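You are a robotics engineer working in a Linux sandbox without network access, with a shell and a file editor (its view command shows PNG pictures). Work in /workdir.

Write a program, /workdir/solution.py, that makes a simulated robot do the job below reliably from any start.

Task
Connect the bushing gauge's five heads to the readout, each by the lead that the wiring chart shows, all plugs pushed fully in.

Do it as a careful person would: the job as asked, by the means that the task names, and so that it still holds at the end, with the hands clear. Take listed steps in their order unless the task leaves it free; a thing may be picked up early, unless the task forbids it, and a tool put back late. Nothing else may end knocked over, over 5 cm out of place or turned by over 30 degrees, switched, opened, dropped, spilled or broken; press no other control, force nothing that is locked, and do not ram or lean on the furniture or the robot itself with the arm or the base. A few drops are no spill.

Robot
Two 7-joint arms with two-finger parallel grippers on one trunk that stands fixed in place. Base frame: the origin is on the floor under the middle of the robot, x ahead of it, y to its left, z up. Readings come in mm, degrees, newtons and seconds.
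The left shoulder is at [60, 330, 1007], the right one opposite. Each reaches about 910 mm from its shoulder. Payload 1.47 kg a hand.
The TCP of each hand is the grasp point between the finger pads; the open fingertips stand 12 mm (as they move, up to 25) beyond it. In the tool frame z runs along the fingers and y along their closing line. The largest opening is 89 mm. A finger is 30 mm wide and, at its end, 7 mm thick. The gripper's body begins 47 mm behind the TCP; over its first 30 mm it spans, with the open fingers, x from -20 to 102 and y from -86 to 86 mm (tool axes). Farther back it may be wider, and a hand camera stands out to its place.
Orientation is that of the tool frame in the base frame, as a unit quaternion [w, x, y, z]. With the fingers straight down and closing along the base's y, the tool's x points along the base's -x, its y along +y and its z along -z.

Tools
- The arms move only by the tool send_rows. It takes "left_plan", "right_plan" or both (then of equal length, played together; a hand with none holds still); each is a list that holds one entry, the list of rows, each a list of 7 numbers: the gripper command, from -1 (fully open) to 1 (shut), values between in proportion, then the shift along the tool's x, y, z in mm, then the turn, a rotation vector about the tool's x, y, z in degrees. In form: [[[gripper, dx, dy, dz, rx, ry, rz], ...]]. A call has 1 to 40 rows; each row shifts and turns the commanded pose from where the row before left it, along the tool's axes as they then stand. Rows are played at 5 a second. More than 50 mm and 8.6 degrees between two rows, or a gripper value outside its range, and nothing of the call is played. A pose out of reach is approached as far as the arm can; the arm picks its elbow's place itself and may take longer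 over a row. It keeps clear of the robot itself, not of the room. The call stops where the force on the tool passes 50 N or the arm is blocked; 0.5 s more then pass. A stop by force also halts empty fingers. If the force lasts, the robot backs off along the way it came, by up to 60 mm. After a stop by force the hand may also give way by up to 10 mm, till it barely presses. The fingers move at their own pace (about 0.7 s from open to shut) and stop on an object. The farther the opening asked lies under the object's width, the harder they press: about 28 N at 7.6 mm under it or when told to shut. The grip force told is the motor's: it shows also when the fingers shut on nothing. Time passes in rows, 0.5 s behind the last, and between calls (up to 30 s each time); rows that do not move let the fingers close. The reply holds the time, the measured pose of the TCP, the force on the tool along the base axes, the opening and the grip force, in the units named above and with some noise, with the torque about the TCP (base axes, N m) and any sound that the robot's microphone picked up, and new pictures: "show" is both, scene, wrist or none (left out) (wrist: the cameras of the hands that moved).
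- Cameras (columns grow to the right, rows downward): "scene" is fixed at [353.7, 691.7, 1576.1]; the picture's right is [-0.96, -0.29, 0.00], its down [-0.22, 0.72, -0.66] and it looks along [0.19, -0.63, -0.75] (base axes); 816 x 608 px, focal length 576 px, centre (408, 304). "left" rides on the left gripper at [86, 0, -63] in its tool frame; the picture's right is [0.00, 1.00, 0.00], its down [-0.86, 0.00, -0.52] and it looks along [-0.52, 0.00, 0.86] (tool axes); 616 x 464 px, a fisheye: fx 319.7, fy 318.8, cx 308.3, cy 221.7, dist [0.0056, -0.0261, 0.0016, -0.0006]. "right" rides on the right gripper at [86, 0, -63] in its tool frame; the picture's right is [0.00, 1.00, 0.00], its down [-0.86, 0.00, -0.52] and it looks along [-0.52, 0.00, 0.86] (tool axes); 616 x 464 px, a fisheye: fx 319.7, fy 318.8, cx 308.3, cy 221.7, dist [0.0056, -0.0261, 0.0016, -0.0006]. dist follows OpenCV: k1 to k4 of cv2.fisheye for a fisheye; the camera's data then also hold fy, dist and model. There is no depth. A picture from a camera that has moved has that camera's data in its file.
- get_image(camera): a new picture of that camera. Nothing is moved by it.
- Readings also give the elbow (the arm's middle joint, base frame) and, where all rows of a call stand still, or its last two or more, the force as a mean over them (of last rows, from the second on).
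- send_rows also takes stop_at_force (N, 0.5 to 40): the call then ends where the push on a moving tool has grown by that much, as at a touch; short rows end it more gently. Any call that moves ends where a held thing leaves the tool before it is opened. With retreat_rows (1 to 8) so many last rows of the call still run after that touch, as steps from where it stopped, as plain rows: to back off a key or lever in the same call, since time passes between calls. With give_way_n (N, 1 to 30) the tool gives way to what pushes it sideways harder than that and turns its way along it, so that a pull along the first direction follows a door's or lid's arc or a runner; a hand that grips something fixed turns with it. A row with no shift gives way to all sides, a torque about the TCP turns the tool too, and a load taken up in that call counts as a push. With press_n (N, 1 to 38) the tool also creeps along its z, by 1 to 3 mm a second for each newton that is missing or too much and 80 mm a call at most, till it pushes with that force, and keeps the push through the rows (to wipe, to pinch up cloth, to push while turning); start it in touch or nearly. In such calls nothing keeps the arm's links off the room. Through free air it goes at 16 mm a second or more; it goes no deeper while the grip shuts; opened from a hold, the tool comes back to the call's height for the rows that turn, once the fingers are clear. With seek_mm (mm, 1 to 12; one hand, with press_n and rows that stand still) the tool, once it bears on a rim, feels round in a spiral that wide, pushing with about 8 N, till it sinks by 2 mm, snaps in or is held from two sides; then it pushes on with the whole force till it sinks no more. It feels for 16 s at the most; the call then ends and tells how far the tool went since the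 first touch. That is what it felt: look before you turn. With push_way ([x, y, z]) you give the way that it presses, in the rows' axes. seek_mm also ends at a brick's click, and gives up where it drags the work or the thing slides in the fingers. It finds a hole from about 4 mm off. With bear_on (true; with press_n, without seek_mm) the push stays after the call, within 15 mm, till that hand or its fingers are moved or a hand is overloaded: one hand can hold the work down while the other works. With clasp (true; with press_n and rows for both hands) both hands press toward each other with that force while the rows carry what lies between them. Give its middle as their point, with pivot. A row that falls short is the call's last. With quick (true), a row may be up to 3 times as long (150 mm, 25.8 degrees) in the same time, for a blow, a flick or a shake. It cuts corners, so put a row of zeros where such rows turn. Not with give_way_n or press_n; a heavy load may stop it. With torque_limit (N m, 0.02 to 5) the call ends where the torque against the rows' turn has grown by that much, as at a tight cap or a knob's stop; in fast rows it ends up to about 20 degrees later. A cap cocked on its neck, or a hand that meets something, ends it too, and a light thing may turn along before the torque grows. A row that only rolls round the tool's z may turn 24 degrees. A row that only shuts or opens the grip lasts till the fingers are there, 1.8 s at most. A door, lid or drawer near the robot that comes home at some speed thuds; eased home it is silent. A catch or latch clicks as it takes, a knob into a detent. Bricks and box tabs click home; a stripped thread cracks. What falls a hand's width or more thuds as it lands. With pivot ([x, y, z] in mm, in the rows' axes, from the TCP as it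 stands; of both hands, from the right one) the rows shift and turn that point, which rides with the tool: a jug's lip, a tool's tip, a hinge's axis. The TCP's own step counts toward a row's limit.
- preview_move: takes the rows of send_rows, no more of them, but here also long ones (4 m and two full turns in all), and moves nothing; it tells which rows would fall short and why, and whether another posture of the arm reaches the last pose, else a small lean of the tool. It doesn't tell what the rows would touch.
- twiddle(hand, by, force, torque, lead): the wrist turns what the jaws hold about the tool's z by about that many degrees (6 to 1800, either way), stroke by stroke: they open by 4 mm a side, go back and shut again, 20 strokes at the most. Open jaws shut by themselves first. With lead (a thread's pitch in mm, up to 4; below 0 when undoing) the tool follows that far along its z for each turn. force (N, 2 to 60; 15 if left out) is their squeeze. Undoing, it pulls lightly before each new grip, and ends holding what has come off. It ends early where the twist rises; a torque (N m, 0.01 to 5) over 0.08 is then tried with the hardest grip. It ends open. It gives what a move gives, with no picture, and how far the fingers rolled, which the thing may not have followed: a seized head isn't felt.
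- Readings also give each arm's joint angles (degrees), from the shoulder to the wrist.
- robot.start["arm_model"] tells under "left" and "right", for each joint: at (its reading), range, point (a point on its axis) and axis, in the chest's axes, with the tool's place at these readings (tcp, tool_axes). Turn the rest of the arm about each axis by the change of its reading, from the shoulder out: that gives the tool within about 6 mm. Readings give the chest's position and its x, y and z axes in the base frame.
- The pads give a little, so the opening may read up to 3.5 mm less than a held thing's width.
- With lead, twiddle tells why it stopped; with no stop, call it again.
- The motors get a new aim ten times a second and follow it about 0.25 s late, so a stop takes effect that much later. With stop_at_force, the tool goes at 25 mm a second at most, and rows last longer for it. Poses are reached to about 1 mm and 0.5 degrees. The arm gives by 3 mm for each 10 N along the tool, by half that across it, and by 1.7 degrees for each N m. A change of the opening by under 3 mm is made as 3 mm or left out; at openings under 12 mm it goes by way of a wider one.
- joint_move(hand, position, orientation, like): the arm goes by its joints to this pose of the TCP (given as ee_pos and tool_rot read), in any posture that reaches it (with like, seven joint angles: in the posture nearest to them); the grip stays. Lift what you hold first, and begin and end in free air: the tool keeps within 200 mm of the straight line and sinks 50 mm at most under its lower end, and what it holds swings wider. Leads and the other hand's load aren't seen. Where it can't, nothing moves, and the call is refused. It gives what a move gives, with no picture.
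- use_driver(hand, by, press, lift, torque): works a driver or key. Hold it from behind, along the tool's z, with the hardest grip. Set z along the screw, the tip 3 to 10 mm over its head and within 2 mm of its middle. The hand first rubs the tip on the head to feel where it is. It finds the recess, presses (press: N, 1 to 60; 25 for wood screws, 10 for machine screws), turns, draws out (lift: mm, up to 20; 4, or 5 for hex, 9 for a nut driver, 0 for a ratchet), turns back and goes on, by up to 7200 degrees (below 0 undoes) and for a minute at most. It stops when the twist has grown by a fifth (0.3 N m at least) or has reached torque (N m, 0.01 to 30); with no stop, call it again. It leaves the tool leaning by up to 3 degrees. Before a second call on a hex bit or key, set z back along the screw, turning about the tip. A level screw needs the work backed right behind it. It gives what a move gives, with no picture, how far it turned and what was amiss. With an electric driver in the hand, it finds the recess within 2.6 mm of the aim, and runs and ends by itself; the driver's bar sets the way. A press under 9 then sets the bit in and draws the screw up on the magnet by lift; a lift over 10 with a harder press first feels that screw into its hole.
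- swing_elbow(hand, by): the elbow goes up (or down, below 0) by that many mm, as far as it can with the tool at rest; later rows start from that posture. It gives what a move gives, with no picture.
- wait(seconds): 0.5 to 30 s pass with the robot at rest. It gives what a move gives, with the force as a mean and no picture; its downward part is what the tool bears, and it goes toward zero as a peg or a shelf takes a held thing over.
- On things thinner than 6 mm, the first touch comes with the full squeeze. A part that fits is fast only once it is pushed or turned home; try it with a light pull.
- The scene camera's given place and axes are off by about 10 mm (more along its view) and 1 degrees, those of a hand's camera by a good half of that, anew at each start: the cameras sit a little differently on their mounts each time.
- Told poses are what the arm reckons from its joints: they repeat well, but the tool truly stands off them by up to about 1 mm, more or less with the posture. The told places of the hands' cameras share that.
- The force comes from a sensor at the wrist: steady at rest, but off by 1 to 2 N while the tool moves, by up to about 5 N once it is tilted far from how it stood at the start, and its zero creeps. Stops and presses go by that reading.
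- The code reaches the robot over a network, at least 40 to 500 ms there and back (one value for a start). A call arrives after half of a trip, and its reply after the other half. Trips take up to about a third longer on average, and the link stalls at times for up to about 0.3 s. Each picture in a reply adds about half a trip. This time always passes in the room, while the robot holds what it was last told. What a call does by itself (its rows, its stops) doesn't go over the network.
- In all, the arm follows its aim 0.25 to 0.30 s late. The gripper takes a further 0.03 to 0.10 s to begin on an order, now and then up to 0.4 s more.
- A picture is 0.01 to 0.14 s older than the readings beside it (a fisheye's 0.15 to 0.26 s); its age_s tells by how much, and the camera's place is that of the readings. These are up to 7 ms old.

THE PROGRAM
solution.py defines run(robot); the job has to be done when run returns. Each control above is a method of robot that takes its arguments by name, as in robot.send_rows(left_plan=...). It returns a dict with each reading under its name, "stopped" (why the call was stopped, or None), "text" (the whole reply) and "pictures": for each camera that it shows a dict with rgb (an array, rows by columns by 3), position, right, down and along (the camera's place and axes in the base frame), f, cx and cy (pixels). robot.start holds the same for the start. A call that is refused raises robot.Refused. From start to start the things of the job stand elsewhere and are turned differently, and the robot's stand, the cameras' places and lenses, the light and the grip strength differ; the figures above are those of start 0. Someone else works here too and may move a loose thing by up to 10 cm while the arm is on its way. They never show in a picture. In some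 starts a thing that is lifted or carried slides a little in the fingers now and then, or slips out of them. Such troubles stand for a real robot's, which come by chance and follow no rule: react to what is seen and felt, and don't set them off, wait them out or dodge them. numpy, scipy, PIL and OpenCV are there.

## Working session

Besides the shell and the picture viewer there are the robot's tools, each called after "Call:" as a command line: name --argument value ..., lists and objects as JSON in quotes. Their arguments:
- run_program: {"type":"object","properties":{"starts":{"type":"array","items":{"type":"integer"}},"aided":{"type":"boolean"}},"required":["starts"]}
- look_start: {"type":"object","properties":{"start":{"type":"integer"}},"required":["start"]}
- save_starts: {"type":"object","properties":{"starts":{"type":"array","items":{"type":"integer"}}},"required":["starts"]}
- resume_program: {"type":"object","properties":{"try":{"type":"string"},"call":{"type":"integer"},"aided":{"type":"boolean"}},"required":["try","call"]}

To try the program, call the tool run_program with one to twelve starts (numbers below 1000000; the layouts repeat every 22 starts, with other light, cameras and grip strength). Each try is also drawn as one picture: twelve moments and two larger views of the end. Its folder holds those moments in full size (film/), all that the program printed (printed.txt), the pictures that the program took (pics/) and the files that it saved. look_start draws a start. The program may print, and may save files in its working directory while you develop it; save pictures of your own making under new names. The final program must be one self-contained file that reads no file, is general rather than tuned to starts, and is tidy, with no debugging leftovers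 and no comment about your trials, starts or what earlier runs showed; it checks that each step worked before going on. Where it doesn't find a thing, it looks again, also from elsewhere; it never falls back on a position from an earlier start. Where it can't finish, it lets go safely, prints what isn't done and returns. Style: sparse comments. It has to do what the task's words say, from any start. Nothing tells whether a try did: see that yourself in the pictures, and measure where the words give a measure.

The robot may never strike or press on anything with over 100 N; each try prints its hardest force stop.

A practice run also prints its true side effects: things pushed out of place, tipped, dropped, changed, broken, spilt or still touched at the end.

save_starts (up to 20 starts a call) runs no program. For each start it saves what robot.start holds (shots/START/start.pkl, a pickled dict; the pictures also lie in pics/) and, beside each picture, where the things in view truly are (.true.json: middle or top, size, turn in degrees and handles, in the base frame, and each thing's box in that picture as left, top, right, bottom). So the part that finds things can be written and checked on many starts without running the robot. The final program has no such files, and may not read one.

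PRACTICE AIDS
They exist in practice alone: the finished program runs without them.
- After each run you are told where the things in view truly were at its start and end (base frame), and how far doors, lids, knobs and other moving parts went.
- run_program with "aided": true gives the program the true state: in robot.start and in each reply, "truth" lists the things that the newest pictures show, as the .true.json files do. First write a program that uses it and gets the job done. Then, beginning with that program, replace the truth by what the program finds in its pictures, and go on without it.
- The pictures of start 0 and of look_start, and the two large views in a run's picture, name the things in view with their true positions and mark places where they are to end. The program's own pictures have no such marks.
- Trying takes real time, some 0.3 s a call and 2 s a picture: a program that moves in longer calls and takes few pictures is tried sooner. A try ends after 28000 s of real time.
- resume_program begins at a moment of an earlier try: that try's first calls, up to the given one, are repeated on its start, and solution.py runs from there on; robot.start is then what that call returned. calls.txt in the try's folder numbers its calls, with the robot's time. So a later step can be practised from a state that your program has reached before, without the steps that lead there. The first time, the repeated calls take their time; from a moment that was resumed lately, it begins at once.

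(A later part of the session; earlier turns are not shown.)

Call:
run_program --starts '[1106,2212,3318,4424,5530,6636,7742,8848,9954,11060,12166,13201]'

```text
start 1106: the program ran to its end; ended at 897 s after 335 calls; force stops 0; side effects: none; picture: runs/060_start1106/film.png
truly, at the start (base frame, mm): yellow lead middle [591.0, 50.0, 743.0]; yellow plug middle [579.0, 340.0, 746.0], turned -175.0 degrees; yellow plug middle [606.0, -241.0, 746.0], turned 12.0 degrees; red lead middle [552.0, 189.0, 743.0]; red plug middle [530.0, 482.0, 746.0], turned -176.0 degrees; red plug middle [577.0, -105.0, 746.0], turned 6.0 degrees; blue lead middle [668.0, -18.0, 743.0]; blue plug middle [609.0, 265.0, 746.0], turned 28.0 degrees; blue plug middle [688.0, -312.0, 746.0], turned -177.0 degrees; white lead middle [653.0, 226.0, 743.0]; white plug middle [653.0, 521.0, 746.0], turned 180.0 degrees; white plug middle [656.0, -69.0, 746.0], turned 1.0 degrees; green lead middle [595.0, 44.0, 744.0]; green plug middle [476.0, 308.0, 746.0], turned -145.0 degrees; green plug middle [651.0, -242.0, 746.0], turned 10.0 degrees
truly, at the end (base frame, mm): yellow lead middle [581.0, 141.0, 754.0]; yellow plug middle [675.0, 350.0, 780.0], turned 81.0 degrees; yellow plug middle [675.0, -15.0, 780.0], turned -90.0 degrees; red lead middle [566.0, 92.0, 759.0]; red plug middle [675.0, 305.0, 780.0], turned -84.0 degrees; red plug middle [675.0, -105.0, 780.0], turned 95.0 degrees; blue lead middle [606.0, 99.0, 758.0]; blue plug middle [675.0, 260.0, 780.0], turned -90.0 degrees; blue plug middle [675.0, 30.0, 780.0], turned -66.0 degrees; white lead middle [612.0, 82.0, 758.0]; white plug middle [675.0, 215.0, 780.0], turned 95.0 degrees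; white plug middle [674.0, -149.0, 780.0], turned 86.0 degrees; green lead middle [554.0, 23.0, 756.0]; green plug middle [675.0, 170.0, 780.0], turned 89.0 degrees; green plug middle [675.0, -60.0, 780.0], turned -85.0 degrees; master bushing middle [778.0, 260.0, 831.0], turned -90.0 degrees
Trying again: the blue plug has moved.
Trying again: the blue plug did not snap in.
All five leads are connected.

start 2212: the program ran to its end; ended at 725 s after 276 calls; force stops 0; side effects: none; picture: runs/060_start2212/film.png
truly, at the start (base frame, mm): yellow lead middle [640.0, -157.0, 743.0]; yellow plug middle [594.0, 134.0, 746.0], turned -173.0 degrees; yellow plug middle [688.0, -448.0, 746.0], turned 14.0 degrees; red lead middle [503.0, 23.0, 743.0]; red plug middle [529.0, 317.0, 746.0], turned 143.0 degrees; red plug middle [478.0, -270.0, 746.0], turned -3.0 degrees; blue lead middle [646.0, -63.0, 743.0]; blue plug middle [640.0, 231.0, 746.0], turned 2.0 degrees; blue plug middle [650.0, -358.0, 746.0], turned -177.0 degrees; white lead middle [583.0, -25.0, 743.0]; white plug middle [590.0, 269.0, 746.0], turned 178.0 degrees; white plug middle [578.0, -320.0, 746.0], turned -1.0 degrees; green lead middle [527.0, -127.0, 743.0]; green plug middle [530.0, 168.0, 746.0], turned 179.0 degrees; green plug middle [526.0, -422.0, 746.0], turned 0.0 degrees
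truly, at the end (base frame, mm): yellow lead middle [610.0, -33.0, 760.0]; yellow plug middle [675.0, 200.0, 780.0], turned 91.0 degrees; yellow plug middle [675.0, -165.0, 780.0], turned -121.0 degrees; red lead middle [569.0, -32.0, 760.0]; red plug middle [675.0, 155.0, 780.0], turned -88.0 degrees; red plug middle [674.0, -254.0, 780.0], turned 103.0 degrees; blue lead middle [619.0, -47.0, 754.0]; blue plug middle [675.0, 110.0, 780.0], turned -91.0 degrees; blue plug middle [675.0, -120.0, 780.0], turned -88.0 degrees; white lead middle [555.0, -109.0, 755.0]; white plug middle [675.0, 65.0, 780.0], turned 83.0 degrees; white plug middle [675.0, -300.0, 780.0], turned -91.0 degrees; green lead middle [531.0, -103.0, 755.0]; green plug middle [675.0, 20.0, 780.0], turned 87.0 degrees; green plug middle [675.0, -210.0, 780.0], turned -93.0 degrees; master bushing middle [778.0, 110.0, 831.0], turned -90.0 degrees
All five leads are connected.

start 3318: the program ran to its end; ended at 781 s after 296 calls; force stops 0; side effects: none; picture: runs/060_start3318/film.png
truly, at the start (base frame, mm): yellow lead middle [586.0, -64.0, 743.0]; yellow plug middle [598.0, 229.0, 746.0], turned 156.0 degrees; yellow plug middle [582.0, -357.0, 746.0], turned -170.0 degrees; red lead middle [485.0, -86.0, 743.0]; red plug middle [483.0, 208.0, 746.0], turned 67.0 degrees; red plug middle [487.0, -381.0, 746.0], turned 2.0 degrees; blue lead middle [611.0, -155.0, 743.0]; blue plug middle [653.0, 136.0, 746.0], turned -1.0 degrees; blue plug middle [563.0, -445.0, 746.0], turned 178.0 degrees; white lead middle [599.0, 60.0, 744.0]; white plug middle [675.0, 341.0, 746.0], turned 172.0 degrees; white plug middle [544.0, -221.0, 746.0], turned 5.0 degrees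; green lead middle [550.0, -43.0, 743.0]; green plug middle [537.0, 251.0, 746.0], turned -178.0 degrees; green plug middle [563.0, -337.0, 746.0], turned 2.0 degrees
truly, at the end (base frame, mm): yellow lead middle [556.0, 0.0, 754.0]; yellow plug middle [675.0, 200.0, 780.0], turned -60.0 degrees; yellow plug middle [675.0, -165.0, 780.0], turned 92.0 degrees; red lead middle [563.0, -51.0, 759.0]; red plug middle [675.0, 155.0, 780.0], turned -80.0 degrees; red plug middle [675.0, -255.0, 780.0], turned -94.0 degrees; blue lead middle [575.0, -62.0, 759.0]; blue plug middle [675.0, 110.0, 780.0], turned -93.0 degrees; blue plug middle [675.0, -120.0, 780.0], turned 85.0 degrees; white lead middle [561.0, -95.0, 758.0]; white plug middle [675.0, 65.0, 780.0], turned 89.0 degrees; white plug middle [675.0, -300.0, 780.0], turned -91.0 degrees; green lead middle [546.0, -55.0, 756.0]; green plug middle [675.0, 20.0, 781.0], turned -144.0 degrees; green plug middle [675.0, -210.0, 780.0], turned 95.0 degrees; master bushing middle [778.0, 110.0, 831.0], turned -90.0 degrees
Trying again: the fingers missed the green plug.
All five leads are connected.

start 4424: the program ran to its end; ended at 759 s after 284 calls; force stops 0; side effects: none; picture: runs/060_start4424/film.png
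truly, at the start (base frame, mm): yellow lead middle [616.0, -65.0, 743.0]; yellow plug middle [615.0, 230.0, 746.0], turned 178.0 degrees; yellow plug middle [618.0, -360.0, 746.0], turned 6.0 degrees; red lead middle [482.0, -114.0, 743.0]; red plug middle [432.0, 175.0, 746.0], turned 10.0 degrees; red plug middle [531.0, -404.0, 746.0], turned 110.0 degrees; blue lead middle [569.0, -70.0, 743.0]; blue plug middle [588.0, 223.0, 746.0], turned -11.0 degrees; blue plug middle [568.0, -365.0, 746.0], turned 180.0 degrees; white lead middle [545.0, 23.0, 743.0]; white plug middle [573.0, 316.0, 746.0], turned 172.0 degrees; white plug middle [543.0, -269.0, 746.0], turned 8.0 degrees; green lead middle [452.0, -65.0, 743.0]; green plug middle [492.0, 227.0, 746.0], turned 174.0 degrees; green plug middle [426.0, -358.0, 746.0], turned -5.0 degrees; master bushing middle [728.0, 110.0, 831.0], turned -90.0 degrees
truly, at the end (base frame, mm): yellow lead middle [507.0, 1.0, 754.0]; yellow plug middle [625.0, 200.0, 780.0], turned -89.0 degrees; yellow plug middle [625.0, -165.0, 780.0], turned 122.0 degrees; red lead middle [510.0, -54.0, 759.0]; red plug middle [625.0, 155.0, 780.0], turned -85.0 degrees; red plug middle [625.0, -255.0, 780.0], turned -92.0 degrees; blue lead middle [517.0, -46.0, 757.0]; blue plug middle [625.0, 110.0, 780.0], turned 90.0 degrees; blue plug middle [625.0, -120.0, 780.0], turned -86.0 degrees; white lead middle [520.0, -86.0, 756.0]; white plug middle [625.0, 65.0, 780.0], turned -92.0 degrees; white plug middle [625.0, -300.0, 780.0], turned -90.0 degrees; green lead middle [498.0, -85.0, 758.0]; green plug middle [625.0, 20.0, 781.0], turned -91.0 degrees; green plug middle [625.0, -210.0, 780.0], turned -90.0 degrees; master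 bushing middle [728.0, 110.0, 831.0], turned -90.0 degrees
All five leads are connected.

start 5530: the program ran to its end; ended at 767 s after 281 calls; force stops 0; side effects: none; picture: runs/060_start5530/film.png
truly, at the start (base frame, mm): yellow lead middle [598.0, 35.0, 743.0]; yellow plug middle [598.0, 330.0, 746.0], turned 178.0 degrees; yellow plug middle [598.0, -260.0, 746.0], turned 6.0 degrees; red lead middle [528.0, 131.0, 743.0]; red plug middle [558.0, 423.0, 746.0], turned -10.0 degrees; red plug middle [469.0, -154.0, 747.0], turned 160.0 degrees; blue lead middle [641.0, 39.0, 743.0]; blue plug middle [638.0, 333.0, 746.0], turned 1.0 degrees; blue plug middle [642.0, -256.0, 746.0], turned 180.0 degrees; white lead middle [565.0, 63.0, 743.0]; white plug middle [579.0, 357.0, 746.0], turned 173.0 degrees; white plug middle [567.0, -232.0, 746.0], turned 1.0 degrees; green lead middle [505.0, 67.0, 743.0]; green plug middle [508.0, 361.0, 746.0], turned 179.0 degrees; green plug middle [506.0, -228.0, 746.0], turned 1.0 degrees
truly, at the end (base frame, mm): yellow lead middle [591.0, 75.0, 758.0]; yellow plug middle [675.0, 300.0, 780.0], turned -90.0 degrees; yellow plug middle [675.0, -65.0, 780.0], turned 91.0 degrees; red lead middle [570.0, 68.0, 754.0]; red plug middle [675.0, 255.0, 780.0], turned -87.0 degrees; red plug middle [675.0, -155.0, 780.0], turned -93.0 degrees; blue lead middle [570.0, 55.0, 756.0]; blue plug middle [675.0, 210.0, 780.0], turned 89.0 degrees; blue plug middle [675.0, -20.0, 780.0], turned -88.0 degrees; white lead middle [572.0, 25.0, 755.0]; white plug middle [675.0, 165.0, 780.0], turned -95.0 degrees; white plug middle [675.0, -200.0, 779.0], turned 112.0 degrees; green lead middle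 [530.0, 8.0, 755.0]; green plug middle [675.0, 120.0, 780.0], turned -85.0 degrees; green plug middle [675.0, -110.0, 780.0], turned 95.0 degrees; master bushing middle [778.0, 210.0, 831.0], turned -90.0 degrees
All five leads are connected.

start 6636: the program ran to its end; ended at 901 s after 305 calls; force stops 0; side effects: none; picture: runs/060_start6636/film.png
truly, at the start (base frame, mm): yellow lead middle [533.0, -111.0, 743.0]; yellow plug middle [556.0, 182.0, 746.0], turned 174.0 degrees; yellow plug middle [511.0, -405.0, 746.0], turned 0.0 degrees; red lead middle [435.0, 14.0, 743.0]; red plug middle [425.0, 308.0, 746.0], turned 150.0 degrees; red plug middle [445.0, -281.0, 746.0], turned 4.0 degrees; blue lead middle [574.0, -33.0, 743.0]; blue plug middle [563.0, 262.0, 746.0], turned 2.0 degrees; blue plug middle [583.0, -327.0, 746.0], turned -179.0 degrees; white lead middle [608.0, 102.0, 743.0]; white plug middle [612.0, 397.0, 746.0], turned 179.0 degrees; white plug middle [606.0, -192.0, 746.0], turned 0.0 degrees; green lead middle [471.0, -70.0, 743.0]; green plug middle [483.0, 224.0, 746.0], turned 177.0 degrees; green plug middle [460.0, -365.0, 746.0], turned -2.0 degrees
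truly, at the end (base frame, mm): yellow lead middle [515.0, 38.0, 756.0]; yellow plug middle [625.0, 250.0, 780.0], turned -89.0 degrees; yellow plug middle [625.0, -115.0, 780.0], turned 108.0 degrees; red lead middle [512.0, 0.0, 759.0]; red plug middle [625.0, 205.0, 781.0], turned -115.0 degrees; red plug middle [625.0, -205.0, 780.0], turned 92.0 degrees; blue lead middle [506.0, 4.0, 755.0]; blue plug middle [625.0, 160.0, 780.0], turned 94.0 degrees; blue plug middle [625.0, -70.0, 780.0], turned 93.0 degrees; white lead middle [513.0, -49.0, 756.0]; white plug middle [625.0, 115.0, 780.0], turned 88.0 degrees; white plug middle [625.0, -250.0, 780.0], turned -91.0 degrees; green lead middle [484.0, -16.0, 756.0]; green plug middle [625.0, 70.0, 780.0], turned 102.0 degrees; green plug middle [625.0, -160.0, 780.0], turned 91.0 degrees; master bushing middle [728.0, 160.0, 831.0], turned -90.0 degrees
Trying again: the white plug did not snap in.
All five leads are connected.

start 7742: the program ran to its end; ended at 784 s after 316 calls; force stops 0; side effects: none; picture: runs/060_start7742/film.png
truly, at the start (base frame, mm): yellow lead middle [576.0, -56.0, 743.0]; yellow plug middle [534.0, 234.0, 746.0], turned 0.0 degrees; yellow plug middle [617.0, -348.0, 746.0], turned -171.0 degrees; red lead middle [442.0, 58.0, 743.0]; red plug middle [447.0, 352.0, 746.0], turned 66.0 degrees; red plug middle [438.0, -237.0, 746.0], turned 1.0 degrees; blue lead middle [558.0, -117.0, 744.0]; blue plug middle [625.0, 168.0, 746.0], turned -20.0 degrees; blue plug middle [521.0, -408.0, 746.0], turned 173.0 degrees; white lead middle [505.0, 76.0, 743.0]; white plug middle [492.0, 370.0, 746.0], turned -178.0 degrees; white plug middle [520.0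, -219.0, 746.0], turned 3.0 degrees; green lead middle [578.0, 52.0, 744.0]; green plug middle [594.0, 337.0, 746.0], turned 174.0 degrees; green plug middle [558.0, -226.0, 747.0], turned 11.0 degrees
truly, at the end (base frame, mm): yellow lead middle [590.0, 28.0, 755.0]; yellow plug middle [625.0, 250.0, 780.0], turned 81.0 degrees; yellow plug middle [625.0, -115.0, 780.0], turned 95.0 degrees; red lead middle [511.0, 0.0, 759.0]; red plug middle [625.0, 205.0, 780.0], turned -86.0 degrees; red plug middle [625.0, -205.0, 780.0], turned 103.0 degrees; blue lead middle [514.0, -12.0, 757.0]; blue plug middle [625.0, 160.0, 780.0], turned -91.0 degrees; blue plug middle [625.0, -70.0, 780.0], turned -98.0 degrees; white lead middle [505.0, -59.0, 758.0]; white plug middle [625.0, 115.0, 780.0], turned 88.0 degrees; white plug middle [625.0, -250.0, 780.0], turned -92.0 degrees; green lead middle [516.0, -6.0, 757.0]; green plug middle [625.0, 70.0, 780.0], turned 87.0 degrees; green plug middle [625.0, -160.0, 780.0], turned -89.0 degrees; master bushing middle [728.0, 160.0, 831.0], turned -90.0 degrees
Trying again: the grip on the blue plug is not firm.
All five leads are connected.

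start 8848: the program ran to its end; ended at 830 s after 295 calls; force stops 0; side effects: none; picture: runs/060_start8848/film.png
truly, at the start (base frame, mm): yellow lead middle [549.0, -2.0, 743.0]; yellow plug middle [563.0, 292.0, 746.0], turned 175.0 degrees; yellow plug middle [534.0, -297.0, 746.0], turned 1.0 degrees; red lead middle [383.0, 105.0, 743.0]; red plug middle [388.0, 400.0, 746.0], turned 66.0 degrees; red plug middle [378.0, -189.0, 746.0], turned 1.0 degrees; blue lead middle [534.0, 140.0, 743.0]; blue plug middle [544.0, 435.0, 746.0], turned -1.0 degrees; blue plug middle [524.0, -155.0, 746.0], turned 178.0 degrees; white lead middle [472.0, 129.0, 743.0]; white plug middle [477.0, 424.0, 746.0], turned 179.0 degrees; white plug middle [470.0, -166.0, 746.0], turned 0.0 degrees; green lead middle [435.0, 28.0, 743.0]; green plug middle [441.0, 323.0, 746.0], turned 178.0 degrees; green plug middle [431.0, -266.0, 746.0], turned 0.0 degrees; master bushing middle [678.0, 260.0, 831.0], turned -90.0 degrees
truly, at the end (base frame, mm): yellow lead middle [458.0, 147.0, 758.0]; yellow plug middle [575.0, 350.0, 780.0], turned 100.0 degrees; yellow plug middle [575.0, -15.0, 780.0], turned 98.0 degrees; red lead middle [460.0, 96.0, 759.0]; red plug middle [575.0, 305.0, 780.0], turned -98.0 degrees; red plug middle [575.0, -105.0, 780.0], turned 96.0 degrees; blue lead middle [461.0, 191.0, 760.0]; blue plug middle [575.0, 260.0, 780.0], turned -93.0 degrees; blue plug middle [575.0, 30.0, 780.0], turned -92.0 degrees; white lead middle [470.0, 64.0, 755.0]; white plug middle [575.0, 215.0, 780.0], turned 93.0 degrees; white plug middle [575.0, -150.0, 780.0], turned -91.0 degrees; green lead middle [432.0, 59.0, 756.0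]; green plug middle [575.0, 170.0, 780.0], turned 87.0 degrees; green plug middle [575.0, -60.0, 780.0], turned -104.0 degrees; master bushing middle [678.0, 260.0, 831.0], turned -90.0 degrees
All five leads are connected.

start 9954: the program ran to its end; ended at 770 s after 296 calls; force stops 0; side effects: none; picture: runs/060_start9954/film.png
truly, at the start (base frame, mm): yellow lead middle [472.0, -199.0, 743.0]; yellow plug middle [484.0, 96.0, 746.0], turned 175.0 degrees; yellow plug middle [461.0, -493.0, 746.0], turned 8.0 degrees; red lead middle [434.0, -53.0, 743.0]; red plug middle [426.0, 242.0, 746.0], turned 19.0 degrees; red plug middle [442.0, -348.0, 746.0], turned 5.0 degrees; blue lead middle [571.0, -141.0, 744.0]; blue plug middle [603.0, 152.0, 746.0], turned 175.0 degrees; blue plug middle [553.0, -435.0, 746.0], turned 3.0 degrees; white lead middle [542.0, -6.0, 743.0]; white plug middle [563.0, 286.0, 746.0], turned 175.0 degrees; white plug middle [512.0, -297.0, 746.0], turned -4.0 degrees; green lead middle [539.0, -33.0, 743.0]; green plug middle [474.0, 252.0, 746.0], turned -170.0 degrees; green plug middle [608.0, -317.0, 746.0], turned 19.0 degrees; master bushing middle [728.0, 110.0, 831.0], turned -90.0 degrees
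truly, at the end (base frame, mm): yellow lead middle [507.0, 3.0, 758.0]; yellow plug middle [625.0, 200.0, 780.0], turned 90.0 degrees; yellow plug middle [625.0, -165.0, 780.0], turned 75.0 degrees; red lead middle [511.0, -48.0, 760.0]; red plug middle [625.0, 155.0, 780.0], turned -80.0 degrees; red plug middle [625.0, -255.0, 780.0], turned 143.0 degrees; blue lead middle [517.0, -64.0, 758.0]; blue plug middle [625.0, 110.0, 780.0], turned -86.0 degrees; blue plug middle [625.0, -120.0, 780.0], turned -86.0 degrees; white lead middle [513.0, -93.0, 755.0]; white plug middle [625.0, 65.0, 780.0], turned -92.0 degrees; white plug middle [625.0, -300.0, 780.0], turned 97.0 degrees; green lead middle [510.0, -58.0, 757.0]; green plug middle [625.0, 20.0, 781.0], turned -115.0 degrees; green plug middle [625.0, -210.0, 780.0], turned 95.0 degrees; master bushing middle [728.0, 110.0, 831.0], turned -90.0 degrees
All five leads are connected.

start 11060: the program ran to its end; ended at 683 s after 274 calls; force stops 0; side effects: none; picture: runs/060_start11060/film.png
truly, at the start (base frame, mm): yellow lead middle [655.0, 129.0, 743.0]; yellow plug middle [700.0, 419.0, 746.0], turned 166.0 degrees; yellow plug middle [611.0, -160.0, 746.0], turned -2.0 degrees; red lead middle [535.0, -11.0, 743.0]; red plug middle [484.0, 270.0, 746.0], turned -9.0 degrees; red plug middle [602.0, -294.0, 746.0], turned 19.0 degrees; blue lead middle [660.0, 69.0, 744.0]; blue plug middle [649.0, 363.0, 746.0], turned -5.0 degrees; blue plug middle [665.0, -224.0, 746.0], turned -179.0 degrees; white lead middle [515.0, -49.0, 744.0]; white plug middle [563.0, 239.0, 746.0], turned 177.0 degrees; white plug middle [502.0, -337.0, 746.0], turned -1.0 degrees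; green lead middle [520.0, -38.0, 743.0]; green plug middle [519.0, 252.0, 746.0], turned 174.0 degrees; green plug middle [539.0, -331.0, 746.0], turned -4.0 degrees; master bushing middle [778.0, 210.0, 831.0], turned -90.0 degrees
truly, at the end (base frame, mm): yellow lead middle [612.0, 137.0, 753.0]; yellow plug middle [675.0, 300.0, 780.0], turned -89.0 degrees; yellow plug middle [675.0, -65.0, 780.0], turned 132.0 degrees; red lead middle [565.0, 44.0, 753.0]; red plug middle [675.0, 255.0, 780.0], turned -79.0 degrees; red plug middle [675.0, -155.0, 780.0], turned -94.0 degrees; blue lead middle [625.0, 121.0, 754.0]; blue plug middle [675.0, 210.0, 780.0], turned -90.0 degrees; blue plug middle [675.0, -20.0, 780.0], turned 93.0 degrees; white lead middle [550.0, -19.0, 757.0]; white plug middle [675.0, 165.0, 780.0], turned 88.0 degrees; white plug middle [675.0, -200.0, 780.0], turned -53.0 degrees; green lead middle [532.0, 0.0, 755.0]; green plug middle [675.0, 120.0, 780.0], turned -88.0 degrees; green plug middle [675.0, -110.0, 780.0], turned -92.0 degrees; master bushing middle [778.0, 210.0, 831.0], turned -90.0 degrees
All five leads are connected.

start 12166: the program ran to its end; ended at 810 s after 323 calls; force stops 0; side effects: none; picture: runs/060_start12166/film.png
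truly, at the start (base frame, mm): yellow lead middle [668.0, -59.0, 743.0]; yellow plug middle [667.0, 236.0, 746.0], turned 178.0 degrees; yellow plug middle [670.0, -353.0, 746.0], turned 5.0 degrees; red lead middle [537.0, 167.0, 743.0]; red plug middle [586.0, 458.0, 746.0], turned 139.0 degrees; red plug middle [488.0, -123.0, 746.0], turned -8.0 degrees; blue lead middle [609.0, -26.0, 743.0]; blue plug middle [625.0, 268.0, 746.0], turned -3.0 degrees; blue plug middle [590.0, -320.0, 746.0], turned 176.0 degrees; white lead middle [651.0, 91.0, 743.0]; white plug middle [647.0, 385.0, 746.0], turned -179.0 degrees; white plug middle [658.0, -204.0, 746.0], turned 2.0 degrees; green lead middle [565.0, 42.0, 743.0]; green plug middle [576.0, 336.0, 746.0], turned 177.0 degrees; green plug middle [554.0, -253.0, 746.0], turned -2.0 degrees; master bushing middle [778.0, 210.0, 831.0], turned -90.0 degrees
truly, at the end (base frame, mm): yellow lead middle [562.0, 96.0, 757.0]; yellow plug middle [675.0, 300.0, 780.0], turned -90.0 degrees; yellow plug middle [675.0, -65.0, 780.0], turned 76.0 degrees; red lead middle [561.0, 52.0, 758.0]; red plug middle [675.0, 255.0, 780.0], turned -85.0 degrees; red plug middle [675.0, -155.0, 780.0], turned 93.0 degrees; blue lead middle [566.0, 45.0, 757.0]; blue plug middle [675.0, 210.0, 780.0], turned -89.0 degrees; blue plug middle [675.0, -20.0, 780.0], turned -86.0 degrees; white lead middle [555.0, 4.0, 759.0]; white plug middle [675.0, 165.0, 780.0], turned -94.0 degrees; white plug middle [675.0, -200.0, 780.0], turned -89.0 degrees; green lead middle [548.0, 40.0, 758.0]; green plug middle [675.0, 120.0, 780.0], turned 99.0 degrees; green plug middle [675.0, -110.0, 780.0], turned -90.0 degrees; master bushing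 middle [778.0, 210.0, 831.0], turned -90.0 degrees
Trying again: the left hand was stopped on its way.
All five leads are connected.

start 13201: the program ran to its end; ended at 751 s after 295 calls; force stops 0; side effects: none; picture: runs/060_start13201/film.png
truly, at the start (base frame, mm): yellow lead middle [564.0, 23.0, 743.0]; yellow plug middle [606.0, 314.0, 746.0], turned 169.0 degrees; yellow plug middle [521.0, -268.0, 746.0], turned 7.0 degrees; red lead middle [450.0, 158.0, 743.0]; red plug middle [468.0, 452.0, 746.0], turned -7.0 degrees; red plug middle [434.0, -136.0, 746.0], turned 177.0 degrees; blue lead middle [568.0, 144.0, 743.0]; blue plug middle [559.0, 438.0, 746.0], turned 0.0 degrees; blue plug middle [566.0, -149.0, 746.0], turned 177.0 degrees; white lead middle [488.0, 23.0, 743.0]; white plug middle [523.0, 309.0, 746.0], turned -171.0 degrees; white plug middle [435.0, -262.0, 746.0], turned -9.0 degrees; green lead middle [477.0, 62.0, 743.0]; green plug middle [472.0, 354.0, 746.0], turned 176.0 degrees; green plug middle [482.0, -231.0, 746.0], turned -4.0 degrees; master bushing middle [728.0, 260.0, 831.0], turned -90.0 degrees
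truly, at the end (base frame, mm): yellow lead middle [507.0, 150.0, 756.0]; yellow plug middle [625.0, 350.0, 780.0], turned -89.0 degrees; yellow plug middle [625.0, -15.0, 780.0], turned 94.0 degrees; red lead middle [512.0, 101.0, 759.0]; red plug middle [625.0, 305.0, 780.0], turned -86.0 degrees; red plug middle [625.0, -105.0, 780.0], turned -94.0 degrees; blue lead middle [490.0, 182.0, 756.0]; blue plug middle [625.0, 260.0, 780.0], turned -88.0 degrees; blue plug middle [625.0, 30.0, 780.0], turned -96.0 degrees; white lead middle [501.0, 33.0, 757.0]; white plug middle [625.0, 215.0, 780.0], turned 88.0 degrees; white plug middle [625.0, -150.0, 780.0], turned 91.0 degrees; green lead middle [482.0, 56.0, 755.0]; green plug middle [625.0, 170.0, 780.0], turned -84.0 degrees; green plug middle [625.0, -60.0, 779.0], turned 116.0 degrees; master bushing middle [728.0, 260.0, 831.0], turned -90.0 degrees
All five leads are connected.
```

```bash
cd /workdir && md5sum solution.py runs/060_start13201/solution.py runs/050_start154/solution.py && grep -l "Trying again" runs/05[01]_*/printed.txt runs/060_*/printed.txt | wc -l && cat runs/05[01]_*/printed.txt runs/060_*/printed.txt | sed -E 's/red|yellow|green|blue|white/X/' | sort | uniq -c
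```

```text
1a02ebca841f300f460d148aaeba2e29  solution.py
1a02ebca841f300f460d148aaeba2e29  runs/060_start13201/solution.py
1a02ebca841f300f460d148aaeba2e29  runs/050_start154/solution.py
11
     34 All five leads are connected.
      7 Trying again: the X plug did not snap in.
      1 Trying again: the X plug has moved.
      1 Trying again: the fingers landed on something.
      1 Trying again: the fingers missed the X plug.
      3 Trying again: the grip on the X plug is not firm.
      2 Trying again: the left hand was stopped on its way.
```

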